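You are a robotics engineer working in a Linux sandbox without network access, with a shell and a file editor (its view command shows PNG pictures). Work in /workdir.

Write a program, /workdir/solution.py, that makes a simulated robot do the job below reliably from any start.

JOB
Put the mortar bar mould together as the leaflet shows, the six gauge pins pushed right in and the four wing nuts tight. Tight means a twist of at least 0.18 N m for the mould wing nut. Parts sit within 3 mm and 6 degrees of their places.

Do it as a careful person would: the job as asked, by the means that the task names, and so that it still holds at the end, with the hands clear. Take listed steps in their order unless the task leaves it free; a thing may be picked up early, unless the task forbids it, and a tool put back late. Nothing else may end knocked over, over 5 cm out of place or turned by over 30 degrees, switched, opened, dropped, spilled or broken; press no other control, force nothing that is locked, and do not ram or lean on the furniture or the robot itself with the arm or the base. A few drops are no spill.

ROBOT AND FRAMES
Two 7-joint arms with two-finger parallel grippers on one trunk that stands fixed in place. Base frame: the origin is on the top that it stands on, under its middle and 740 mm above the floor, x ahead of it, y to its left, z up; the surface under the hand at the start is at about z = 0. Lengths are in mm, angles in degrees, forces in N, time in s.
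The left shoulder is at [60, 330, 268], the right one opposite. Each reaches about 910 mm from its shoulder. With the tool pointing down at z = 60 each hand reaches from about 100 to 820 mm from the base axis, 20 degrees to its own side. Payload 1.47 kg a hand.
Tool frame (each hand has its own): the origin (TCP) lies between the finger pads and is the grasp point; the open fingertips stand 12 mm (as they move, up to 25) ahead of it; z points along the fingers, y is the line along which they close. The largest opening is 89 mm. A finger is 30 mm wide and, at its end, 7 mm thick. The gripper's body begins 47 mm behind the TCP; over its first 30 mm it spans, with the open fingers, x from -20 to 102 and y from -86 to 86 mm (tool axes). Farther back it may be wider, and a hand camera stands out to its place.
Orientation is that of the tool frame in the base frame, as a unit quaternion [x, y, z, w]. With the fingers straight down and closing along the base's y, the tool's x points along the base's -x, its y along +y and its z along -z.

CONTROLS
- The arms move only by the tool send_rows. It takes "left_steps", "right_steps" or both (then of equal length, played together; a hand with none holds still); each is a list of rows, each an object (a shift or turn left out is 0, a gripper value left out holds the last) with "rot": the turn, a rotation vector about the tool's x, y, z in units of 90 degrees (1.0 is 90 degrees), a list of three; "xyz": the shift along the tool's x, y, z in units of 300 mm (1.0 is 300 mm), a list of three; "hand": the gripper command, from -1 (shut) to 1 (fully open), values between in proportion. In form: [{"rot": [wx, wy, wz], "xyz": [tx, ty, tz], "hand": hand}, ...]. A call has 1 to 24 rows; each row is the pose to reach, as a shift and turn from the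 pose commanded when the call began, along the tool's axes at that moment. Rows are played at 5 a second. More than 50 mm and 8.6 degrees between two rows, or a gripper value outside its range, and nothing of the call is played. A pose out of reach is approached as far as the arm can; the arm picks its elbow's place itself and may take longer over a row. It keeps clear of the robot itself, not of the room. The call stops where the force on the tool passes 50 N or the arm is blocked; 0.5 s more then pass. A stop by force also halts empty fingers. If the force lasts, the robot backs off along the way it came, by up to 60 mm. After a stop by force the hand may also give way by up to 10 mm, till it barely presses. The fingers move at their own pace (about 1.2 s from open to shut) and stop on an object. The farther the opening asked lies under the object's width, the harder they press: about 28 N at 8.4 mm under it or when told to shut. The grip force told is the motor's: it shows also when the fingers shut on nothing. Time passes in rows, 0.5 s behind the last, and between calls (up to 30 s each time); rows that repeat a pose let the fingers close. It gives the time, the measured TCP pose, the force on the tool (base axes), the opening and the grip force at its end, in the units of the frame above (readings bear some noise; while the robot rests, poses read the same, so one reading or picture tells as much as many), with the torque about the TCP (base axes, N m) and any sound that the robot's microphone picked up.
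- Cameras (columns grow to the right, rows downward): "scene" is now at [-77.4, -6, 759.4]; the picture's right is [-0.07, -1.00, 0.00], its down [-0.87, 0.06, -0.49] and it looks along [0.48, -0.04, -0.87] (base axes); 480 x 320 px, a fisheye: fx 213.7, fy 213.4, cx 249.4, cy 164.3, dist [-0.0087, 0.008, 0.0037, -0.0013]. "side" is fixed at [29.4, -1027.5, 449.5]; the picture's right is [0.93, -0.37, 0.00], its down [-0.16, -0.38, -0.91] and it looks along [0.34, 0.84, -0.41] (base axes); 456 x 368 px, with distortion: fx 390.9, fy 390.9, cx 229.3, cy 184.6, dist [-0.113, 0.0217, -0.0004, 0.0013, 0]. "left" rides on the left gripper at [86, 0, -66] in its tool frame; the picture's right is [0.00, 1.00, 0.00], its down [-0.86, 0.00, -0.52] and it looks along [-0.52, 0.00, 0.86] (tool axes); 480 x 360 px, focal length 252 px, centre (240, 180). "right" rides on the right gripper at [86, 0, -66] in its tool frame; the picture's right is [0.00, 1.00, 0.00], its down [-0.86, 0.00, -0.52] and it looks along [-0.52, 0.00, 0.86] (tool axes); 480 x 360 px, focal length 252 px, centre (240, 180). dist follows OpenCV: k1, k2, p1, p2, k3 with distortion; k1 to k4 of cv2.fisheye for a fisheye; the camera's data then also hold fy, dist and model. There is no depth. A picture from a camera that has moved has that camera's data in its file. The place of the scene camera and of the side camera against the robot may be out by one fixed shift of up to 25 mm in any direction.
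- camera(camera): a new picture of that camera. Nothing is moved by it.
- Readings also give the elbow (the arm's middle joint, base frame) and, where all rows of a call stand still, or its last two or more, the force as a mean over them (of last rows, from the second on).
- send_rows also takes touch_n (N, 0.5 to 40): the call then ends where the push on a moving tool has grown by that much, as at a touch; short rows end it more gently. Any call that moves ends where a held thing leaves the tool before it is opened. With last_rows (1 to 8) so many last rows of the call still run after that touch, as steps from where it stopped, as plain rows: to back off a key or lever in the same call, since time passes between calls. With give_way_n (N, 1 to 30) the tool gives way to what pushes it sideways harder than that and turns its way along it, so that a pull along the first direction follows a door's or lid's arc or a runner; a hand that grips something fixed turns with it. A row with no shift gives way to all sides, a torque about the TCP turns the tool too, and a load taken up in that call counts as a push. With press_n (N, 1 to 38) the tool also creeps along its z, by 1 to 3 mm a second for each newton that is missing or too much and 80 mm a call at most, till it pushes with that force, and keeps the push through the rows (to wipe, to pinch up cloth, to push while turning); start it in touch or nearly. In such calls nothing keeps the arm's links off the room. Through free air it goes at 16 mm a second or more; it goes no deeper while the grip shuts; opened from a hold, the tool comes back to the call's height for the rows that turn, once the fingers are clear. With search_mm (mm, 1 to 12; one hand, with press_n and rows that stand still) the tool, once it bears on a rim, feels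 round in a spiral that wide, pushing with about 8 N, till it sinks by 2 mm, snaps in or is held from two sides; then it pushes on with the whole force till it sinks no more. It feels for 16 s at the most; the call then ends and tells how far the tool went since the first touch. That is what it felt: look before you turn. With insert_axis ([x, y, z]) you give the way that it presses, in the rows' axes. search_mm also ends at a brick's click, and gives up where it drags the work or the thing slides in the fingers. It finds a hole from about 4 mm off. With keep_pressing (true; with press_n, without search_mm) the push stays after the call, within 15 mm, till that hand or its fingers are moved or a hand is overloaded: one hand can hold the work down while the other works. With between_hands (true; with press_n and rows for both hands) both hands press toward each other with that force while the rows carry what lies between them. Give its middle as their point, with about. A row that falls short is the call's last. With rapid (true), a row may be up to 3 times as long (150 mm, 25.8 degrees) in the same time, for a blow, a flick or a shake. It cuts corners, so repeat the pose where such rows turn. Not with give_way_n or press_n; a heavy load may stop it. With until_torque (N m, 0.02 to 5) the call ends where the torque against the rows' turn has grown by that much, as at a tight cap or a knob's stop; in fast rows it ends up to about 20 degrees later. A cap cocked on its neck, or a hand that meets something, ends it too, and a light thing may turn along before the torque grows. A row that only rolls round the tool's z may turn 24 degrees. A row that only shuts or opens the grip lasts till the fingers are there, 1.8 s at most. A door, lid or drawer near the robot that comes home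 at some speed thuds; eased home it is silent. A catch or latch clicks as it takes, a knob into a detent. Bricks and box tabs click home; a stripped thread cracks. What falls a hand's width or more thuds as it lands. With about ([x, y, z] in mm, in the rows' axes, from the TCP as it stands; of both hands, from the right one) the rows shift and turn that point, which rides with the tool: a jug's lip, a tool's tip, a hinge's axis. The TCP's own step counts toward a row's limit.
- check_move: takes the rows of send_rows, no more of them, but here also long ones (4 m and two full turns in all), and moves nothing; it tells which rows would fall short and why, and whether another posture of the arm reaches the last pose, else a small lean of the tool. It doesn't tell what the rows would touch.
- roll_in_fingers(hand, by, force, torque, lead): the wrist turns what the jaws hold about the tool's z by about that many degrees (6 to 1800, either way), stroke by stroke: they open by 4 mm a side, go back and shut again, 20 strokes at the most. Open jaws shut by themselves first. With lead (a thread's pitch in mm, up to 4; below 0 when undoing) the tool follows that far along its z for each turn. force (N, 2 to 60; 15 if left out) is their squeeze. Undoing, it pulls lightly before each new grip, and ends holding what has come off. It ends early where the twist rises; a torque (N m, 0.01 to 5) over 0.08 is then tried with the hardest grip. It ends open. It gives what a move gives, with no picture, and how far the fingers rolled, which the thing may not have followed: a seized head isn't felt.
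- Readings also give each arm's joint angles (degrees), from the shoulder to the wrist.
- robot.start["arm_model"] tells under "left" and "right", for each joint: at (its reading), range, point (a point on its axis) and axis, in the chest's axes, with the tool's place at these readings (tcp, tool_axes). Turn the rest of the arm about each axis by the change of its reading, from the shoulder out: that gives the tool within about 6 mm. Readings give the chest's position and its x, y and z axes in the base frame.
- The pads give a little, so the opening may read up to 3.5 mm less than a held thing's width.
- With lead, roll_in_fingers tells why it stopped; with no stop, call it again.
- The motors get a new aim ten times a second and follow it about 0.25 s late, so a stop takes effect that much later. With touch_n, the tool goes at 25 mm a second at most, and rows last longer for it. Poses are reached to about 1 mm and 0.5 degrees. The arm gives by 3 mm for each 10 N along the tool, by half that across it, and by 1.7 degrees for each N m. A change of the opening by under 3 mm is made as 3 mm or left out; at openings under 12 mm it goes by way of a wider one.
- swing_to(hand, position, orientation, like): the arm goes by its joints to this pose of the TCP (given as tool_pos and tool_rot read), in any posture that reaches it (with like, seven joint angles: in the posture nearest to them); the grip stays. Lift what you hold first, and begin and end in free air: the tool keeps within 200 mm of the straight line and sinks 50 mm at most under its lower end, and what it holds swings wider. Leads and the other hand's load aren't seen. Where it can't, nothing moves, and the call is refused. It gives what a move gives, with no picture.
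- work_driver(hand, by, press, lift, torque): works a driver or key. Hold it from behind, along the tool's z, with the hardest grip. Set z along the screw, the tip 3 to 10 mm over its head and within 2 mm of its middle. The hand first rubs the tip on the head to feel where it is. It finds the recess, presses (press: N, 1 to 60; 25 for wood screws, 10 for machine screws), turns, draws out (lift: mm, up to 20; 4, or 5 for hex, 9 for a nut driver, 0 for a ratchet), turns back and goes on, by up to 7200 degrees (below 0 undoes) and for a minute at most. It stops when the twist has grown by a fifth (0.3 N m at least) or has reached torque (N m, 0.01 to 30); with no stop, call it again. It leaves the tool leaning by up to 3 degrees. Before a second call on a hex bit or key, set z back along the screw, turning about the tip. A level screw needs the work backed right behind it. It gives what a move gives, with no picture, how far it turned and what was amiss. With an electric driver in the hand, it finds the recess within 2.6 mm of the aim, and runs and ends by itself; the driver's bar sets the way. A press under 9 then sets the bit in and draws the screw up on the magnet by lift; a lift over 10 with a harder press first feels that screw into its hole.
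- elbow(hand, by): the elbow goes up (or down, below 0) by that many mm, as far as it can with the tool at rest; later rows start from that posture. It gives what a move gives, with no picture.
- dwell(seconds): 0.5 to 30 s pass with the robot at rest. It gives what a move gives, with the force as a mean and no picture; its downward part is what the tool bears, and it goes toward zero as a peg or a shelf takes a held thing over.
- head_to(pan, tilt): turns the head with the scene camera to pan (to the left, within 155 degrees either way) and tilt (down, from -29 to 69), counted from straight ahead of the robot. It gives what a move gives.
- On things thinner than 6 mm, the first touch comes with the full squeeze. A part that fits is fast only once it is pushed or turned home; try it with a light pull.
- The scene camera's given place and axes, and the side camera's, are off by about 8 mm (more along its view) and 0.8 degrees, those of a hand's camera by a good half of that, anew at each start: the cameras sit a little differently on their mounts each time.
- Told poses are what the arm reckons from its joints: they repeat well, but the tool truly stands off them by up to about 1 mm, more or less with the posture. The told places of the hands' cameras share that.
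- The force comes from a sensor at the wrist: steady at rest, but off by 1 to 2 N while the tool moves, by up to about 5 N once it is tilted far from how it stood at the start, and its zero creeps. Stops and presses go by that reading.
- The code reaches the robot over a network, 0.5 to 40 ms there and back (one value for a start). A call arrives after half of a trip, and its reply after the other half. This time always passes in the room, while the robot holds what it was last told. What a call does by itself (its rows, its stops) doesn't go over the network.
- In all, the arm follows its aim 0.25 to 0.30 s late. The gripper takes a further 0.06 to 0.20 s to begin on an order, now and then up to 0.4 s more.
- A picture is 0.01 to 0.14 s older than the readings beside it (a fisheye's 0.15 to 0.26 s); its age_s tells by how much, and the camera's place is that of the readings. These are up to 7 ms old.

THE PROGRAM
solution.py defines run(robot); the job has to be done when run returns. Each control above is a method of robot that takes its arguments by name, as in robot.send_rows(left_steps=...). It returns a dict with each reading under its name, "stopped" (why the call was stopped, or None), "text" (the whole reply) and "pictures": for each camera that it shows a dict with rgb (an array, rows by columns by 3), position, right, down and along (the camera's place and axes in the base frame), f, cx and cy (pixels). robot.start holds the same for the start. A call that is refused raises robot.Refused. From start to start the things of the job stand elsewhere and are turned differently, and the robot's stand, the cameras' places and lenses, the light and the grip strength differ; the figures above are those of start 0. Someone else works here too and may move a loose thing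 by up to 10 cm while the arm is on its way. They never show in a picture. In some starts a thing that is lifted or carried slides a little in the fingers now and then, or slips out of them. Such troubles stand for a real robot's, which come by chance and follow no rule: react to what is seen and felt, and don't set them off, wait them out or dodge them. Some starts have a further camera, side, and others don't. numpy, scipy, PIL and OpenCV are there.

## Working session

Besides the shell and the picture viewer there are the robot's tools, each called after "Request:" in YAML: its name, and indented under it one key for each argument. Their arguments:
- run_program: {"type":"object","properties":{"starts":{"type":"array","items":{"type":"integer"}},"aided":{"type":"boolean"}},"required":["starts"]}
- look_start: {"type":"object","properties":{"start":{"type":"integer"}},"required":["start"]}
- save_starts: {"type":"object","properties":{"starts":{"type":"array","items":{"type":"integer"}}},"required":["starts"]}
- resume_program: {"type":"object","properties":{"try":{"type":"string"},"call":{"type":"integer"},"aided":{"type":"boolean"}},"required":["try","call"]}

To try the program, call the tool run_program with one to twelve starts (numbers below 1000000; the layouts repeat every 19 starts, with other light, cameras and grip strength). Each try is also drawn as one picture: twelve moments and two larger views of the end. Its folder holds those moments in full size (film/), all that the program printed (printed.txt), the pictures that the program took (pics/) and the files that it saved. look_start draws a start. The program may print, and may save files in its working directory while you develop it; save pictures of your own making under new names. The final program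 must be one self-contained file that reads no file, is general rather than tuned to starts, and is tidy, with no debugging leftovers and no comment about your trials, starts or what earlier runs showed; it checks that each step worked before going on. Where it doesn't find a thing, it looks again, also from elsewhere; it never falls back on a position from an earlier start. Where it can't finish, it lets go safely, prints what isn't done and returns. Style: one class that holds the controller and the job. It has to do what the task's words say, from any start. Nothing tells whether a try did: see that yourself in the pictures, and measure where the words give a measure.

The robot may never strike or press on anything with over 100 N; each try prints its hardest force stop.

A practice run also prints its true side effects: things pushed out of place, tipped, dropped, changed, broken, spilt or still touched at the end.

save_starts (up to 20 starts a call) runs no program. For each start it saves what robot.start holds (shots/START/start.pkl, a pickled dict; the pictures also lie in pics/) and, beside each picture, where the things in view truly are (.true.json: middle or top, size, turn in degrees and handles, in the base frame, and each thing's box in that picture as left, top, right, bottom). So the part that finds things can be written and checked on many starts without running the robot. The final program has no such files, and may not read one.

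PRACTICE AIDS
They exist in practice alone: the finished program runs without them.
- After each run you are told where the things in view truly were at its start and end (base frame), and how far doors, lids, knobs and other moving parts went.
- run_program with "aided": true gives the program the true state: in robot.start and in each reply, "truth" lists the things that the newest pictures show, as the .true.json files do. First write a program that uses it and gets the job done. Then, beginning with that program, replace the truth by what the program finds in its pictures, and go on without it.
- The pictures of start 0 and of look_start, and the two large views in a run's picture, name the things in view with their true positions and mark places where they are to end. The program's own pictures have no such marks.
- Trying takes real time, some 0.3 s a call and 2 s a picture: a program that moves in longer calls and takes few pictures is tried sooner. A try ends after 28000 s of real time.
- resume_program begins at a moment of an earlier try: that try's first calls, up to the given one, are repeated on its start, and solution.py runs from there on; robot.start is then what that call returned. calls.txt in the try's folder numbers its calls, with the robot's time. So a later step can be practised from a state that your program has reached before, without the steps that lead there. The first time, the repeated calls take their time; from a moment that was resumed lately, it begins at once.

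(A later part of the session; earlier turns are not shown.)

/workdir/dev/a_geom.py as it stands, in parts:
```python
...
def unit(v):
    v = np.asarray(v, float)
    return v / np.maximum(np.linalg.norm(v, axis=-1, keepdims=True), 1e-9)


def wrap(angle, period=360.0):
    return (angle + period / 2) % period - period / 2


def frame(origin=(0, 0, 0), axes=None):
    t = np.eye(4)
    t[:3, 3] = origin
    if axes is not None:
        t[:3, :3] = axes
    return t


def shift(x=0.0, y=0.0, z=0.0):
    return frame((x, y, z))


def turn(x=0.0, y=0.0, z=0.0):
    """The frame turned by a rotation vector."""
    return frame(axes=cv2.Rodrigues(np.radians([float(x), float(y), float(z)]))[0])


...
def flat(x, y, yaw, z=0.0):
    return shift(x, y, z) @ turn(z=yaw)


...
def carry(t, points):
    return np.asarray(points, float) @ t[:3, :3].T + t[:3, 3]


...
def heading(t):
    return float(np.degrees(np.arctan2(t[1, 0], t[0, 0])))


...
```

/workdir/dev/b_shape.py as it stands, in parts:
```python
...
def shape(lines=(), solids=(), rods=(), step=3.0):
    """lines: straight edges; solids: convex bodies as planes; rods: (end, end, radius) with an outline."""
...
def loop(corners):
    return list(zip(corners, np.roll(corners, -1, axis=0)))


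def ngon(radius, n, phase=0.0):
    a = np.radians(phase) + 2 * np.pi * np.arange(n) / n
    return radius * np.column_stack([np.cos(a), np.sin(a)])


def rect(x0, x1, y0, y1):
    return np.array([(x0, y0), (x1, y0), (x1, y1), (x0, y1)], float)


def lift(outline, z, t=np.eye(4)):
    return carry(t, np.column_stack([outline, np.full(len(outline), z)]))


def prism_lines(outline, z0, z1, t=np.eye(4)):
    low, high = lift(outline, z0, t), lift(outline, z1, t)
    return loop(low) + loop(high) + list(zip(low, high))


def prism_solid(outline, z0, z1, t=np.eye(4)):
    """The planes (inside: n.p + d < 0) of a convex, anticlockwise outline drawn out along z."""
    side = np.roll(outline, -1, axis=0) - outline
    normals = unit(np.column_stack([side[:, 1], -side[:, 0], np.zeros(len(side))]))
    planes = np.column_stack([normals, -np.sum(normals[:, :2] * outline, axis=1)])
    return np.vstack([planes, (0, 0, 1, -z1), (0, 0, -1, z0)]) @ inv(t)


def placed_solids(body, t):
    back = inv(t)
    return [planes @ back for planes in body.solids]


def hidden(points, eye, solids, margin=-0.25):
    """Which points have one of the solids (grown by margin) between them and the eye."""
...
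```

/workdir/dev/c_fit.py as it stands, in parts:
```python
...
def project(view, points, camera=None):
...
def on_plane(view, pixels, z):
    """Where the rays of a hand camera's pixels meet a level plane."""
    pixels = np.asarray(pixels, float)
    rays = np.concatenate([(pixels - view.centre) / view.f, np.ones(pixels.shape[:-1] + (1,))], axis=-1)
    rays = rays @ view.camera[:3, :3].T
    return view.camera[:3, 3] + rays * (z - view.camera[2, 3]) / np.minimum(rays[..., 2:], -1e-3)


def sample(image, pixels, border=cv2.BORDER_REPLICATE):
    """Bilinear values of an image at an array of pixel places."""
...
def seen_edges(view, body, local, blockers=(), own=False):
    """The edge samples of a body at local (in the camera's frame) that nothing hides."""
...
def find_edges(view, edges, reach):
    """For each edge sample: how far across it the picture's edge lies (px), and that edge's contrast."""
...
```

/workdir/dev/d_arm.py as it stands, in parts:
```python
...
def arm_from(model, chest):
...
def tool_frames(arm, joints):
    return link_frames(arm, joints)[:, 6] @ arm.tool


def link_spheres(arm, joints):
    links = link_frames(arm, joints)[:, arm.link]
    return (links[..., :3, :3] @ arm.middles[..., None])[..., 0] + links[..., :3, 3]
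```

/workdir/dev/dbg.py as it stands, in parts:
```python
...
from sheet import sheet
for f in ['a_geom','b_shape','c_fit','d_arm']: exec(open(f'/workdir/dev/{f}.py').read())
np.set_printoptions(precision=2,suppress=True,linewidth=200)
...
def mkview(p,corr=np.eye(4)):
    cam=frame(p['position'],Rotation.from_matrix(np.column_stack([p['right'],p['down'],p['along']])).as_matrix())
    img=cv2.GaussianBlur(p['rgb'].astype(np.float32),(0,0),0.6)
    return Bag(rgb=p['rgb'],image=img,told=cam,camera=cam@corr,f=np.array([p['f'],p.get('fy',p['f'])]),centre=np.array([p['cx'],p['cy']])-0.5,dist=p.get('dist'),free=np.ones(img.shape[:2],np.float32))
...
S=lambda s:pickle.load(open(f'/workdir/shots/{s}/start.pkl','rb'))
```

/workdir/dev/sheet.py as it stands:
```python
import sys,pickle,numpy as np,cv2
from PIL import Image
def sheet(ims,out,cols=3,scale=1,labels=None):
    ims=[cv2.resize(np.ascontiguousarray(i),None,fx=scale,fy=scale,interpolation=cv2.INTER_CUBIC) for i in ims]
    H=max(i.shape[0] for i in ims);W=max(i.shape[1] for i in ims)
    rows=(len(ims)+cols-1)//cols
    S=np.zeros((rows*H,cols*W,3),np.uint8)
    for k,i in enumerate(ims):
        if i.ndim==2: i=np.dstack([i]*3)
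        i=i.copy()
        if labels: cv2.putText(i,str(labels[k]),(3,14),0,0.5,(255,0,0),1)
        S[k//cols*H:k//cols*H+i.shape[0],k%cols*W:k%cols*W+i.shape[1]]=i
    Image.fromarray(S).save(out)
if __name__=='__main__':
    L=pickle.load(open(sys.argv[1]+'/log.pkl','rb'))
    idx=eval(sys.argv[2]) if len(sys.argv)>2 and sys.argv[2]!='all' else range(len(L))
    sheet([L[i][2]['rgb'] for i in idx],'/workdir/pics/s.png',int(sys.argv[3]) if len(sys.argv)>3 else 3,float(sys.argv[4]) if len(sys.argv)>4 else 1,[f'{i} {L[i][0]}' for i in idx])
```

View /workdir/pics/s.png

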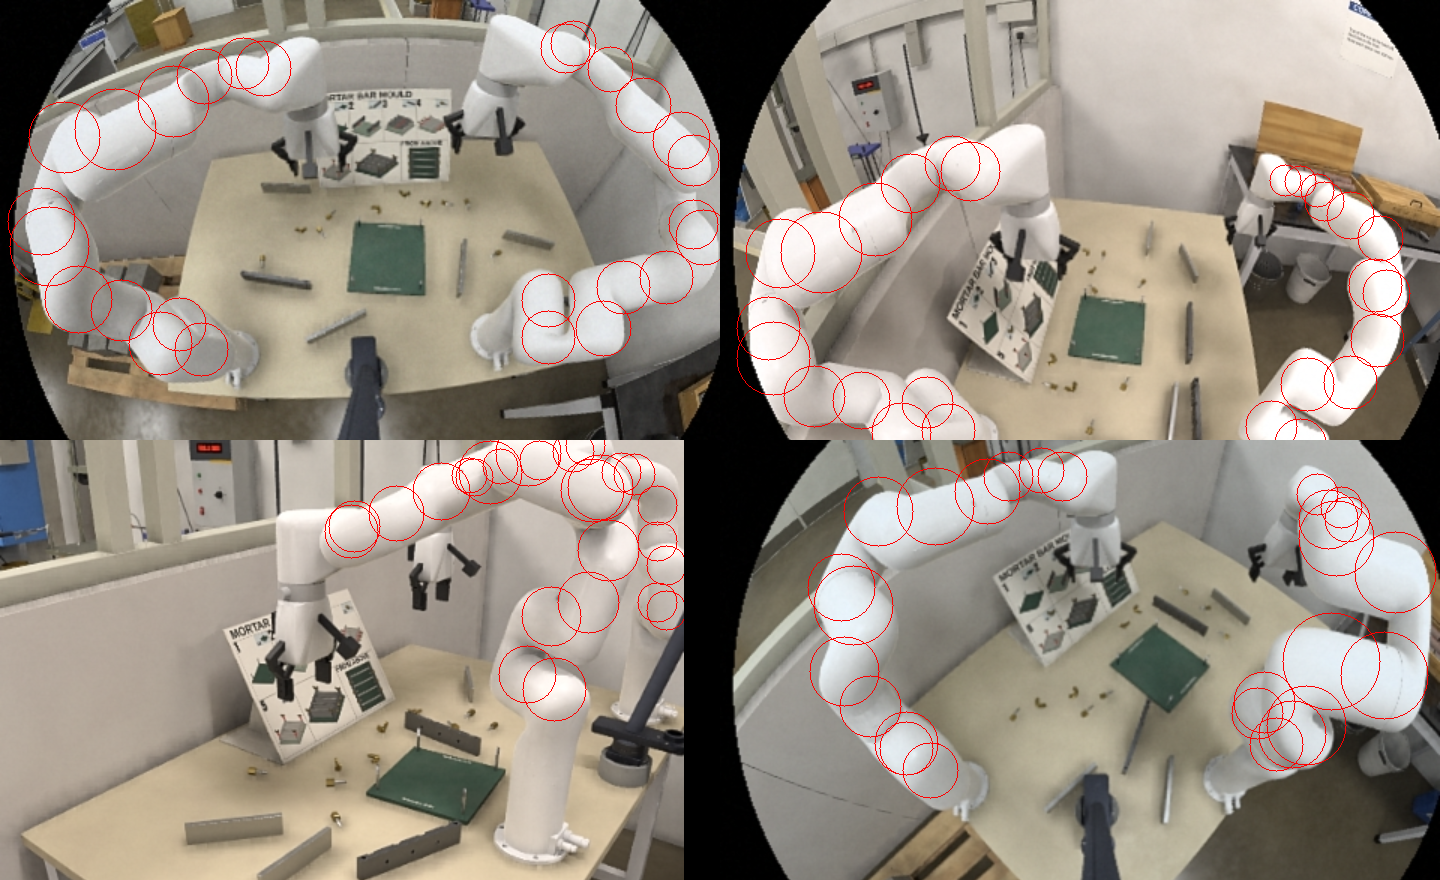

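```bash
cd /workdir/dev; cat > e_parts.py <<'E'
# ---------------------------------------------------------------- the parts
# base: origin under its middle, end plates run along y.  bars: origin under the middle, x along them,
# a plate's grooves face +y.  pin: origin on its axis at the head's shoulder, x to the tip.
# nut: origin under the hub, z along the thread, x along the wings.

BASE_TOP, BAR_HEIGHT, STUD_TOP = 10.0, 40.0, 65.0
MOULD_TOP = BASE_TOP + BAR_HEIGHT
STUDS = [(x, y) for x in (-86.0, 86.0) for y in (-91.0, 91.0)]
GROOVES = (-75.0, -25.0, 25.0, 75.0)
PIN_HOLES = (-50.0, 0.0, 50.0)
HALF = {'plate': (100.0, 6.0), 'wall': (82.5, 5.0)}
COUNT = {'plate': 2, 'wall': 4, 'pin': 6, 'nut': 4}
PIN_LYING = shift(z=7)
NUT_LYING = shift(y=10.5, z=6) @ turn(x=90)
PLACES = {
    'plate': [flat(-86, 0, -90, BASE_TOP), flat(86, 0, 90, BASE_TOP)],
    'wall': [flat(0, y, 0, BASE_TOP) for y in GROOVES],
    'pin': [flat(x, y, 180 * (x > 0), BASE_TOP + 20) for x in (-92, 92) for y in PIN_HOLES],
    'nut': [flat(x, y, 0, MOULD_TOP) for x, y in STUDS],
}


def block(x0, x1, y0, y1, z0, z1):
    return prism_solid(rect(x0, x1, y0, y1), z0, z1)


def base_shape():
    slab = rect(-101.7, 101.7, -107.7, 107.7)
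    rods = [((x, y, BASE_TOP + 3), (x, y, STUD_TOP - 2), 2.9) for x, y in STUDS]
    body = shape(prism_lines(slab, 0.2, BASE_TOP), [prism_solid(slab, 0.2, BASE_TOP)], rods, step=4.0)
    body.solids += [prism_solid(ngon(2.9, 6) + stud, BASE_TOP, STUD_TOP) for stud in STUDS]
    return body


def plate_shape():
    cuts = [x + side * 5.4 for x in GROOVES for side in (-1, 1)]
    outline = [(-99.9, -5.95), (99.9, -5.95), (99.9, 5.95)]
    for x in GROOVES[::-1]:
        outline += [(x + 5.4, 5.95), (x + 5.4, 3), (x - 5.4, 3), (x - 5.4, 5.95)]
    lines = prism_lines(np.array(outline + [(-99.9, 5.95)]), 0.1, 39.9)
    ends = [-99.9] + cuts + [99.9]
    solids = [block(-99.9, 99.9, -5.95, 3, 0.1, 39.9)]
    solids += [block(a, b, -5.95, 5.95, 0.1, 39.9) for a, b in zip(ends[::2], ends[1::2])]
    for x in (-91, 91):
        lines += loop(lift(ngon(3.2, 14) + (x, 0), 39.9))
    for x, y in itertools.product(PIN_HOLES, (-5.95, 5.95)):
        lines += loop(lift(ngon(3.1, 14), 0, shift(x, y, 20) @ turn(x=90)))
    return shape(lines, solids, step=2.5)


def wall_shape():
    outline = rect(-82.4, 82.4, -4.9, 4.9)
    return shape(prism_lines(outline, 0.1, 39.9), [prism_solid(outline, 0.1, 39.9)], step=2.0)


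def pin_shape():
    along = turn(y=90)
    head, shaft = ngon(8.0, 6, 30), ngon(3.0, 8)
    body = shape(prism_lines(head, -16, 0, along) + loop(lift(ngon(1.8, 8), 23.8, along)),
                 [prism_solid(head, -16, 0, along), prism_solid(ngon(2.9, 8), 0, 22, along)],
                 [((1, 0, 0), (21, 0, 0), 2.95)], step=1.2)
    body.brass = [np.vstack([lift(head, z, along) for z in (-16, 0)])]
    body.steel = [np.vstack([lift(shaft, z, along) for z in (0, 23)])]
    return body


def nut_shape():
    wing = np.array([(5.3, 2), (8, 2), (17.4, 11), (18, 17), (16.4, 20.2), (13, 21), (10.4, 19), (5.3, 11)])
    hub = ngon(6.0, 18)
    sides = [turn(x=90), turn(z=180) @ turn(x=90)]
    lines = loop(lift(hub, 0)) + loop(lift(hub, 11)) + loop(lift(ngon(3.0, 12), 11))
    for side, z in itertools.product(sides, (-1.5, 1.5)):
        lines += loop(lift(wing, z, side))[:-1]
    body = shape(lines, [prism_solid(hub, 0, 11)] + [prism_solid(wing, -1.5, 1.5, side) for side in sides],
                 [((0, 0, 0.5), (0, 0, 10.5), 6.0)], step=1.2)
    body.brass = [np.vstack([lift(hub, z) for z in (0, 11)])]
    body.brass += [np.vstack([lift(wing, z, side) for z in (-1.5, 1.5)]) for side in sides]
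    body.steel = []
    return body


SHAPES = {'base': base_shape(), 'plate': plate_shape(), 'wall': wall_shape(), 'pin': pin_shape(), 'nut': nut_shape()}
BOXES = {'plate': (-100, 100, -6, 6, 0, 40), 'wall': (-82.5, 82.5, -5, 5, 0, 40),
         'pin': (-16, 24, -8, 8, -7, 7), 'nut': (-18, 18, -6, 6, 0, 21)}


def middle(kind, pose):
    return carry(pose, np.reshape(BOXES[kind], (3, 2)).mean(axis=1))


# ---------------------------------------------------------------- the gripper, and the robot's fixed parts

CAMERA_MOUNT = shift(86.1, 0, -65.5) @ turn(y=-31.12) @ turn(z=90)
SHOULDERS = {'left': np.array([60.0, 330.0]), 'right': np.array([60.0, -330.0])}
PEDESTALS = {hand: [prism_solid(ngon(52, 8) + xy, 0, 215), prism_solid(ngon(68, 8) + xy, 0, 12),
                    block(xy[0] - 100, xy[0], xy[1] - 25, xy[1] + 25, 0, 50)] for hand, xy in SHOULDERS.items()}
POLE = [prism_solid(ngon(54, 8), 0, 82), block(-95, 82, -26, 26, 78, 116),
        prism_solid(ngon(27, 8), 0, 760, shift(-5, 0, 100) @ turn(y=-15))]


def fingertip(width):
    """How far the fingertips stand ahead of the TCP at an opening."""
    return 24.8 - 55 + np.sqrt(55 ** 2 - ((width - 18) / 2) ** 2)


def finger_shape(width):
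    """The stretches of the fingers' outline that the hand camera sees clearly."""
    tip, lines = fingertip(width), []
    for s in (1, -1):
        inner, outer = s * width / 2, s * (width / 2 + 6.9)
        lines += [((-11, inner, tip - 0.6), (11, inner, tip - 0.6)),
                  ((-15.1, inner, tip - 36), (-15.1, inner, tip - 6)),
                  ((15.1, outer, tip - 19), (15.1, outer, tip - 4)),
                  ((15.1, inner + s * 3.2, tip - 1.5), (15.1, inner + s * 6.2, tip - 1.5))]
    return shape(lines, step=1.0)


def finger_boxes(width):
    """Boxes (x0, x1, y0, y1, z0, z1) round the pads, their ribs and their hinges."""
    tip, y = fingertip(width), width / 2
    boxes = [(-15.2, 15.2, y, y + 7, tip - 41, tip), (-11, 11, y + 5, y + 14, tip - 48, tip - 19),
             (-17, 19, y + 1, y + 22, tip - 70, tip - 41), (-17, 19, y + 8, y + 45, tip - 90, tip - 56)]
    return boxes + [(x0, x1, -y1, -y0, z0, z1) for x0, x1, y0, y1, z0, z1 in boxes]


def box_corners(box):
    return np.array(list(itertools.product(box[0:2], box[2:4], box[4:6])), float)


def hand_spheres(width):
    """Rows of (x, y, z, radius) in the tool's frame that fill the gripper and the wrist."""
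    tip, y = fingertip(width), width / 2
    half = [(x, y + 3.5, tip - z, 3.5) for x in (-12.2, -4, 4, 12.2) for z in (3, 12, 22, 33)]
    half += [(0, y + 7, tip - 26, 7), (-6, y + 10, tip - 50, 12), (6, y + 10, tip - 50, 12),
             (0, y + 26, tip - 68, 17), (0, 30, -70, 23), (0, 16, -110, 37)]
    spheres = half + [(x, -v, z, r) for x, v, z, r in half]
    spheres += [(0, 0, -68, 23), (86, 0, -68, 19), (60, 0, -90, 12), (-40, 0, -84, 20), (-40, 0, -106, 20)]
    return np.array(spheres + [(0, 0, z, 42) for z in (-155, -200, -245)], float)


def load_spheres(kind, grip):
    """The same for a part that is held at grip (its frame in the tool's frame)."""
    if kind in HALF:
        length, radius = HALF[kind]
        rows = [(x, 0, z, radius) for x in np.linspace(radius - length, length - radius, 9) for z in (radius, 34)]
    elif kind == 'pin':
        rows = [(-8, 0, 0, 7), (8, 0, 0, 3), (21, 0, 0, 3)]
    else:
        rows = [(0, 0, 6, 6), (-14, 0, 16, 4), (14, 0, 16, 4)]
    rows = np.array(rows, float)
    return np.column_stack([carry(grip, rows[:, :3]), rows[:, 3]])

E
cat > f_find.py <<'E'
# ---------------------------------------------------------------- finding things in pictures

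def make_view(picture, correction=np.eye(4)):
    axes = np.column_stack([picture['right'], picture['down'], picture['along']])
    told = frame(picture['position'], Rotation.from_matrix(axes).as_matrix())
    image = cv2.GaussianBlur(picture['rgb'].astype(np.float32), (0, 0), 0.6)
    logs = np.log(image + 8)
    return Bag(image=image, told=told, camera=told @ correction, tool=told @ inv(CAMERA_MOUNT),
               f=np.array([picture['f'], picture.get('fy', picture['f'])]), dist=picture.get('dist'),
               centre=np.array([picture['cx'], picture['cy']]) - 0.5, free=np.ones(image.shape[:2], np.float32),
               warm=logs[..., 0] - logs[..., 2], green=logs[..., 1] - logs[..., 0], light=logs.mean(axis=2))


def cover(view, corners, mask=None, value=0.0):
    """Paint over the outline of a convex body, given by its corners."""
    local = carry(inv(view.camera), corners)
    front, behind = local[local[:, 2] >= 10], local[local[:, 2] < 10]
    cuts = [a + (b - a) * (a[2] - 10) / (a[2] - b[2]) for a in front for b in behind]
    if len(front):
        pixels = project(view, np.vstack([front] + cuts), np.eye(4))
        hull = cv2.convexHull(np.clip(pixels * 8, -3e5, 3e5).astype(np.int32))
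        cv2.fillConvexPoly(view.free if mask is None else mask, hull, value, shift=3)


def cover_spheres(view, spheres):
    cube = box_corners((-1, 1, -1, 1, -1, 1))
    ball = np.vstack([cube * 0.62, np.eye(3) * 1.07, np.eye(3) * -1.07])
    for sphere in spheres:
        if carry(inv(view.camera), sphere[:3])[2] > 0.3 * sphere[3]:
            cover(view, sphere[:3] + ball * sphere[3])


def plane_grid(x_range, y_range, step, z=0.0):
    x, y = np.meshgrid(np.arange(*x_range, step), np.arange(*y_range, step), indexing='ij')
    return np.dstack([x, y, np.full(x.shape, z)]).astype(float)


def read(view, channel, points):
    """A channel's values at places in the room, and whether the picture shows these places."""
    pixels = project(view, points)
    shown = sample(view.free, pixels, cv2.BORDER_CONSTANT) > 0.99
    return sample(channel, pixels), shown & (carry(inv(view.camera), points)[..., 2] > 10)


def edge_evidence(view, pixels, along, blur=1.0):
    """0 to 1: whether the picture has an edge of that direction at these pixels."""
    cache = vars(view).setdefault('tensors', {})
    if blur not in cache:
        gx, gy = (cv2.Scharr(view.image, cv2.CV_32F, i, 1 - i) / 32 for i in (1, 0))
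        tensor = np.dstack([(gx * gx).mean(axis=2), (gx * gy).mean(axis=2), (gy * gy).mean(axis=2)])
        cache[blur] = cv2.GaussianBlur(tensor, (0, 0), blur)
    j = sample(cache[blur], pixels)
    u, v = along[..., 0], along[..., 1]
    across = np.sqrt(np.maximum(j[..., 0] * v * v - 2 * j[..., 1] * u * v + j[..., 2] * u * u, 0))
    lengthwise = np.sqrt(np.maximum(j[..., 0] * u * u + 2 * j[..., 1] * u * v + j[..., 2] * v * v, 0))
    strength = np.maximum(across - 1.3 * lengthwise - 0.5, 0)
    return strength / (strength + 3)


def edge_scores(view, points, tangents, locals_, blur):
    """The edge evidence of the same samples under many frames, as seen from the camera."""
    turned = np.swapaxes(locals_[:, :3, :3], 1, 2)
    placed = points @ turned + locals_[:, None, :3, 3]
    pixels = project(view, placed, np.eye(4))
    along = unit(project(view, placed + tangents @ turned, np.eye(4)) - pixels)
    return edge_evidence(view, pixels, along, blur), pixels


def find_bench(view):
    """From the head camera: the base roughly, and the bench top as a frame with its half sizes."""
    step = 6.0
    grid = plane_grid((-700, 1400), (-1300, 1300), step)
    (green, shown), (warm, _), (light, _) = (read(view, c, grid) for c in (view.green, view.warm, view.light))
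    shown &= light > np.log(22)
    near = shown & (np.hypot(grid[..., 0] - 330, grid[..., 1]) < 420)
    is_green = ndimage.binary_opening(shown & (green > np.median(green[near]) + 0.2), iterations=5)
    labels, count = ndimage.label(is_green)
    patches = [grid[labels == i + 1] for i in range(count)]
    patches = [p for p in patches if 0.3 < len(p) * step ** 2 / (204 * 216) < 1.4 and np.hypot(*p.mean(0)[:2]) < 800]
    if not patches:
        return None
    patch = max(patches, key=lambda p: min(len(p), 1200) - 0.5 * np.hypot(*p.mean(0)[:2]))
    (x, y), _, yaw = cv2.minAreaRect(patch[:, :2].astype(np.float32))
    ring = shown & (np.abs(np.hypot(grid[..., 0] - x, grid[..., 1] - y) - 200) < 40)
    warm, green, light = (c - np.median(c[ring]) for c in (warm, green, light))
    like = (np.abs(warm) < 0.11) & (np.abs(green) < 0.06) & (light > -0.4)
    votes = np.where(shown, np.where(like | is_green, 1.0, -1.0), -0.02).astype(np.float32)
    span = plane_grid((-1300, 1300), (-1300, 1300), 10.0)
    best = None
    for angle in np.arange(0, 90, 1.5):
        cells = (carry(flat(x, y, angle), span)[..., :2] - grid[0, 0, :2]) / step
        turned = sample(votes + 0.3, cells[..., ::-1], cv2.BORDER_CONSTANT) - 0.3
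        bounds = [[110, 150], [110, 150]]
        for axis in (0, 1, 0, 1):
            strip = np.take(turned, range(*bounds[1 - axis]), axis=1 - axis).sum(axis=1 - axis)
            total = np.concatenate([[0], np.cumsum(strip)])
            bounds[axis] = [total[:125].argmin(), 135 + total[135:].argmax()]
        gain = total[bounds[1][1]] - total[bounds[1][0]]
        if best is None or gain > best[0]:
            best = gain, angle, np.array(bounds) * 10.0 - 1305
    _, angle, bounds = best
    return Bag(base=flat(x, y, yaw), pose=flat(x, y, angle) @ shift(*bounds.mean(axis=1)),
               half=(bounds[:, 1] - bounds[:, 0]) / 2)


def find_leaflet(views, bench):
    """The leaflet's foot (x away from its reader) by its dark figures, and how well it matches."""
    up, side = np.meshgrid(np.arange(8, 300, 14.0), np.arange(-203, 210, 14.0), indexing='ij')
    dark = (np.abs(side + 128) < 50) & (np.abs(up - 62) < 52)
    for y, x, wide, high in ((24, 62, 75, 46), (150, 185, 50, 28), (48, 188, 30, 18), (-55, 190, 38, 24)):
        dark |= np.abs(side - y) / wide + np.abs(up - x) / high < 1
    points = carry(turn(y=-60), np.column_stack([up.ravel(), side.ravel(), np.zeros(up.size)]))
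    model = -dark.ravel().astype(float)
    smooth = [cv2.GaussianBlur(np.exp(view.light), (0, 0), 1.5) for view in views]

    def match(poses):
        places = points @ np.swapaxes(poses[:, :3, :3], 1, 2) + poses[:, None, :3, 3]
        total = 0
        for view, channel in zip(views, smooth):
            value, shown = read(view, channel, places)
            count = np.maximum(shown.sum(axis=1, keepdims=True), 1)
            a, b = ((c - (c * shown).sum(axis=1, keepdims=True) / count) * shown for c in (value, model))
            total += (a * b).sum(1) / np.sqrt(((a * a).sum(1) + 1) * ((b * b).sum(1) + 15))
        return total / len(views)

    poses = []
    for k in range(4):
        deep, wide = bench.half[k % 2], bench.half[1 - k % 2]
        poses += [bench.pose @ turn(z=90 * k) @ flat(deep - back, y, 0)
                  for back in range(140, 300, 22) for y in np.arange(180 - wide, wide - 180, 22)]
    poses = np.array(poses)
    best = poses[match(poses).argmax()]
    for size in (16, 8, 4):
        poses = np.array([best @ flat(size * i, size * j, size * k / 4)
                          for i, j, k in itertools.product((-1, 0, 1), repeat=3)])
        best = poses[match(poses).argmax()]
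    return best, float(match(best[None])[0])


def fit_flat(view, kind, pose, blockers=(), spread=(6, 6, 6, 0.5), reaches=(4, 3, 2, 1.5)):
    """Fit a thing that rests on the bench: shift, turn about the upright, and a little height."""
    pivot = shift(*(pose[:3, 3] if kind == 'base' else middle(kind, pose)))
    blockers = [planes @ view.camera for planes in blockers]

    def place(x):
        return pivot @ flat(*x) @ inv(pivot) @ pose

    result = fit(lambda x: [(view, SHAPES[kind], inv(view.camera) @ place(x), blockers, False)], spread, reaches)
    result.kind, result.pose = kind, place(result.x)
    return result


def bar_marks(view, kind, pose, blockers):
    """How well a bar's ends, its length, its colour and (for a plate) its grooves show where they should."""
    local = inv(view.camera) @ pose
    edges = seen_edges(view, SHAPES[kind], local, [planes @ view.camera for planes in blockers])
    found, contrast = find_edges(view, edges, 2)
    good = (np.abs(found) < 0.9) * np.clip((contrast - 1.5) / 4, 0, 1)
    length = HALF[kind][0]
    x, z = edges.points[:, 0], edges.points[:, 2]
    ends = [good[s * x > length - 0.5] for s in (1, -1)]
    line = carry(pose, [(v, -1.5 * (kind == 'plate'), BAR_HEIGHT) for v in np.linspace(-0.8, 0.8, 17) * length])
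    warm, shown = read(view, view.warm, line)
    if shown.mean() < 0.5 or min(len(ends[0]), len(ends[1])) < 3 or (z > 39).sum() < 40:
        return None
    grey = np.mean(np.clip((view.bench_warm - warm[shown]) / 0.15, 0, 1))
    return Bag(grey=float(grey), edges=float(good.mean()), ends=float(min(e.mean() for e in ends)))


def groove_side(view, pose):
    """Above 0 if a plate's grooves are on its +y side, below 0 if on the other."""
    contrast = []
    for side in (1, -1):
        grooves = [(x + d, side * 4.7, BAR_HEIGHT) for x in GROOVES for d in (-2.5, 2.5)]
        lands = [(x + 4.2 * d, side * 4.7, BAR_HEIGHT) for x in GROOVES for d in (-2.5, 2.5)]
        (a, shown), (b, also) = (read(view, view.image, carry(pose, p)) for p in (grooves, lands))
        both = shown & also
        contrast.append(np.linalg.norm((a - b)[both].mean(axis=0)) if both.any() else 0.0)
    return (contrast[0] - contrast[1]) / (sum(contrast) + 6)


def find_bars(view, blockers=(), around=None):
    """Upright walls and end plates: every long straight edge is tried as a bar's top edge."""
    grey = np.clip(np.exp(view.light) - 8 + 60 * (view.warm - view.bench_warm), 0, 255)
    detector = cv2.createLineSegmentDetector(cv2.LSD_REFINE_STD, 0.8, 0.6, 1.2)
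    channels = (grey, view.image[..., 2], np.clip(150 + 300 * (view.warm - view.bench_warm), 0, 255))
    segments = [detector.detect(c.astype(np.uint8))[0] for c in channels]
    segments = np.vstack([np.zeros((0, 1, 4))] + [s for s in segments if s is not None]).reshape(-1, 2, 2)
    segments = segments[sample(view.open, segments.mean(axis=1)) > 0.5]
    guesses = []
    for a, b in on_plane(view, segments, BAR_HEIGHT):
        span = np.linalg.norm(b - a)
        if not 30 < span < 230 or (around is not None and np.linalg.norm((a + b)[:2] / 2 - around[:2]) > 230):
            continue
        line = flat(*(a + b)[:2] / 2, np.degrees(np.arctan2(b[1] - a[1], b[0] - a[0])))
        for (kind, (length, half)), side in itertools.product(HALF.items(), (1, -1)):
            slack = max(length - span / 2, 0) + 6
            poses = np.array([line @ shift(x, side * half) for x in np.arange(-slack, slack, 3.0)])
            guesses.append((kind,) + rate_bars(view, kind, poses))
    tried, bars = [], []
    for kind, merit, pose in sorted(guesses, key=lambda g: -g[1])[:60]:
        if merit < 0.2 or any(k == kind and gap(p, pose) < 5 for k, p in tried) or len(tried) > 20:
            continue
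        tried.append((kind, pose))
        bar = fit_flat(view, kind, pose, blockers, spread=(4, 4, 3, 0.3), reaches=(3, 2, 1.5))
        bar.side = groove_side(view, bar.pose) if kind == 'plate' else 1.0
        if kind == 'plate':
            bar = Bag(**{**vars(fit_flat(view, kind, bar.pose @ turn(z=180 * (bar.side < 0)), blockers,
                                         spread=(2, 2, 1, 0.3), reaches=(2, 1.5))), 'side': abs(bar.side)})
        bar.marks = bar_marks(view, kind, bar.pose, blockers)
        if bar.marks:
            bar.merit = (bar.marks.edges + bar.marks.ends) / 2 * bar.marks.grey
            bars.append(bar)
    kept = []
    for bar in sorted(bars, key=lambda b: -b.merit):
        overlaps = any(np.all(np.abs(carry(inv(k.pose), bar.pose[:3, 3])[:2]) < (120, 30)) for k in kept)
        if bar.merit > 0.4 and not overlaps:
            kept.append(bar)
    return kept


def rate_bars(view, kind, poses):
    """The best of some guesses at a bar, by the edges and the greyness of its top and by its foot."""
    length, half = HALF[kind]
    xs = np.linspace(-0.95, 0.95, 12) * length
    near = np.sign(carry(inv(poses[0]), view.camera[:3, 3])[1]) * half
    sides = [(x, y, z) for y, z in ((half, BAR_HEIGHT), (-half, BAR_HEIGHT), (near, 0)) for x in xs]
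    ends = [(s * length, y * half, BAR_HEIGHT) for s in (1, -1) for y in (-0.4, 0, 0.4)]
    tangents = np.array([(1, 0, 0)] * len(sides) + [(0, 1, 0)] * len(ends), float)
    evidence, _ = edge_scores(view, np.array(sides + ends), tangents, inv(view.camera) @ poses, 1.0)
    top = np.array([(x, -0.2 * half, BAR_HEIGHT) for x in xs]) @ np.swapaxes(poses[:, :3, :3], 1, 2)
    pixels = project(view, top + poses[:, None, :3, 3])
    grey = np.clip((view.bench_warm - sample(view.warm, pixels)) / 0.15, 0, 1)
    grey *= sample(view.open, pixels, cv2.BORDER_CONSTANT)
    merit = grey.mean(axis=1) * (0.65 * evidence[:, :len(sides)].mean(1) + 0.35 * evidence[:, len(sides):].mean(1))
    return float(merit.max()), poses[merit.argmax()]


def silhouette(view, pieces, pose, corner, size, zoom):
    canvas = np.zeros((size[1] * zoom, size[0] * zoom), np.uint8)
    for piece in pieces:
        pixels = (project(view, carry(pose, piece)) - corner + 0.5) * zoom - 0.5
        cv2.fillConvexPoly(canvas, cv2.convexHull((pixels * 16).astype(np.int32)), 255, shift=4)
    return cv2.resize(canvas, tuple(size), interpolation=cv2.INTER_AREA) / 255.0


def brass_map(view):
    return np.clip((view.warm - view.bench_warm - 0.14) / 0.24, 0, 1)


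def brass_match(view, kind, pose, brass, corner):
    """How well a pin or nut at pose explains a patch of the brass map, and the shift (px) that would help."""
    size, body = brass.shape[::-1], SHAPES[kind]
    window = np.s_[corner[1]:corner[1] + size[1], corner[0]:corner[0] + size[0]]
    drawn = silhouette(view, body.brass, pose, corner, size, 3) * view.free[window]
    merit = np.minimum(drawn, brass).sum() / max(np.maximum(drawn, brass).sum(), 1)
    if kind == 'pin':
        shaft = carry(pose, [(x, y, 0.5) for x in (8, 12, 16, 20) for y in (-1, 1)])
        warm, shown = read(view, view.warm, shaft)
        shown &= ~hidden(shaft, view.camera[:3, 3], placed_solids(body, pose)[:1])
        grey = np.clip((view.bench_warm - warm[shown]) / 0.15, 0, 1)
        merit += 0.3 * (grey.sum() + 0.5) / (len(grey) + 1) - 0.17
    if drawn.sum() < 3:
        return 0.0, np.zeros(2)
    return merit, (np.array(ndimage.center_of_mass(brass)) - ndimage.center_of_mass(drawn))[::-1]


def find_brass(view, blockers=(), around=None):
    """Pins, standing nuts and lying nuts on the bench, told apart by their outlines."""
    brass = brass_map(view) * view.open
    labels, _ = ndimage.label(ndimage.binary_dilation(brass > 0.5, iterations=2))
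    things = []
    for i, box in enumerate(ndimage.find_objects(labels)):
        pixel = np.array(ndimage.center_of_mass(brass[box] * (labels[box] == i + 1)))[::-1]
        pixel += (box[1].start, box[0].start)
        spot = on_plane(view, pixel, 8.0)
        scale = view.f[0] / carry(inv(view.camera), spot)[2]
        area = (brass[box] * (labels[box] == i + 1)).sum() / scale ** 2
        if not 70 < area < 900 or scale < 0.4 or (around is not None and np.linalg.norm((spot - around)[:2]) > 150):
            continue
        low = np.maximum(pixel - 34 * scale, 0).astype(int)
        window = np.s_[low[1]:int(pixel[1] + 34 * scale), low[0]:int(pixel[0] + 34 * scale)]
        own = labels[window] == i + 1
        patch = np.maximum(brass[window] * own, ndimage.binary_fill_holes(own & (brass[window] > 0.5)) * 0.9)
        options = []
        for kind, rest, yaws in (('pin', shift(x=8) @ PIN_LYING, 360), ('nut', NUT_LYING, 360), ('nut', np.eye(4), 180)):
            rated = []
            for yaw in range(0, yaws, 15):
                pose = flat(spot[0], spot[1], yaw) @ rest
                pose = shift(*(on_plane(view, pixel + brass_match(view, kind, pose, patch, low)[1], 8.0) - spot)) @ pose
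                rated.append((brass_match(view, kind, pose, patch, low)[0], pose))
            for merit, pose in sorted(rated, key=lambda r: -r[0])[:2]:
                options.append(Bag(kind=kind, pose=pose, merit=merit))
        lead = max(option.merit for option in options)
        fitted = []
        for option in options:
            if option.merit > lead - 0.12:
                thing = fit_flat(view, option.kind, option.pose, blockers, (2, 2, 10, 0.3), (2.5, 2, 1.5))
                thing.merit = brass_match(view, thing.kind, thing.pose, patch, low)[0] + 0.2 * (thing.score - 0.7)
                fitted.append(thing)
        thing = max(fitted, key=lambda t: t.merit)
        thing.whole = bool(np.all(view.open[window][ndimage.binary_dilation(own)] > 0.5)) and \
            min(box[0].start, box[1].start, brass.shape[0] - box[0].stop, brass.shape[1] - box[1].stop) > 0
        if thing.merit > 0.4:
            things.append(thing)
    return things

E
sed -i "s/'d_arm'\]/'d_arm','e_parts','f_find']/" dbg.py
cat >> dbg.py <<'E'
def robot_spheres(st,h):
    arm=arm_from(st['arm_model'][h],frame(st['chest position'],np.array(st['chest axes']).T)); q=np.array([st[h+'_joint angles']])
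    hs=hand_spheres(st[h+'_width']); return np.vstack([np.column_stack([link_spheres(arm,q)[0],arm.radii]),np.column_stack([carry(tool_frames(arm,q)[0],hs[:,:3]),hs[:,3]])])
E
cat > t1.py <<'E'
from dbg import *
import time
ims=[]
for s in range(19):
    st=S(s); v=make_view(st['pictures']['scene'])
    for h in('left','right'): cover_spheres(v,robot_spheres(st,h)+[0,0,0,8])
    t=time.time(); b=find_bench(v); t1=time.time()
    lf,m=find_leaflet([v],b)
    print(s,b.base[:2,3],b.pose[:2,3],round(heading(b.pose),1),b.half,'leaf',(inv(lf)@b.pose)[:2,3],round(wrap(heading(lf)-heading(b.pose),90),1),round(m,2),round(t1-t,1),round(time.time()-t1,1))
    im=st['pictures']['scene']['rgb'].copy()
    for a,c in loop(lift(rect(-b.half[0],b.half[0],-b.half[1],b.half[1]),0,b.pose))+loop(lift(rect(0,300,-210,210),0,lf@turn(y=-60))):
        cv2.polylines(im,[project(v,np.linspace(a,c,20)).astype(np.int32)],False,(255,0,0))
    ims.append(im)
sheet(ims,'/workdir/pics/s.png',5,.62)
E
python3 t1.py
```

```text
0 [308.66 -71.09] [358.66 -91.09] 0.0 [405. 635.] leaf [-198.84   -8.05] 2.0 0.72 0.3 0.2
1 [458.  47.] [511.28 -19.42] 88.5 [370. 580.] leaf [-248.01  -49.38] 2.0 0.67 0.2 0.1
2 [277.68 -55.07] [292.68 -90.07] 0.0 [420. 660.] leaf [-209.9   -7.8] -1.0 0.69 0.3 0.2
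3 [365.88   6.02] [375.86   6.54] 3.0 [425. 655.] leaf [-217.84  -18.08] -5.0 0.67 0.3 0.2
4 [338. -37.] [358. -62.] 0.0 [415. 650.] leaf [-208.59   15.29] 2.0 0.64 0.3 0.2
5 [309.2 256.4] [469.99 105.92] 49.5 [645. 585.] leaf [-478.05  160.76] -3.0 0.52 0.3 0.3
6 [386.04 235.34] [386.04 245.34] 0.0 [435. 645.] leaf [-184.76   -9.91] -4.0 0.71 0.3 0.2
7 [367.63 -70.65] [397.63 -25.65] 0.0 [435. 650.] leaf [-184.19   -9.67] -3.0 0.72 0.3 0.2
8 [326. -34.] [321.26 -23.87] 88.5 [655. 430.] leaf [-201.22    9.56] 3.0 0.76 0.3 0.3
9 [464. -19.] [453.48   0.73] 1.5 [645. 395.] leaf [-225.03   -1.49] -1.0 0.69 0.3 0.2
10 [282.5 270.5] [377.5 205.5] 0.0 [430. 650.] leaf [-198.25   12.54] -1.0 0.74 0.3 0.2
11 [ 383.12 -204.16] [422.13 -30.44] 25.5 [545. 645.] leaf [-344.26 -215.54] -2.0 0.51 0.3 0.2
12 [336.8 208.4] [369.36 169.16] 51.0 [625. 475.] leaf [-182.04   34.64] -7.0 0.71 0.2 0.2
13 [312.6    6.04] [362.4  192.71] 85.5 [825. 400.] leaf [-175.16  181.23] 5.0 0.7 0.2 0.2
14 [344. -31.] [344. -66.] 0.0 [385. 650.] leaf [-236.09  -18.83] -2.0 0.74 0.2 0.1
15 [ 392. -196.] [ 429.19 -146.58] 39.0 [485. 630.] leaf [-296.72  -66.12] -7.0 0.46 0.2 0.2
16 [ 356.95 -142.44] [ 408.28 -211.83] 46.5 [410. 600.] leaf [-209.34  -38.02] 2.0 0.67 0.2 0.1
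17 [334.04 -97.72] [334.04 -62.72] 0.0 [435. 650.] leaf [-185.01   -6.77] 1.0 0.76 0.3 0.2
18 [338.  47.] [402.45  25.31] 88.5 [665. 430.] leaf [-201.6     0.54] 1.0 0.73 0.2 0.2
```

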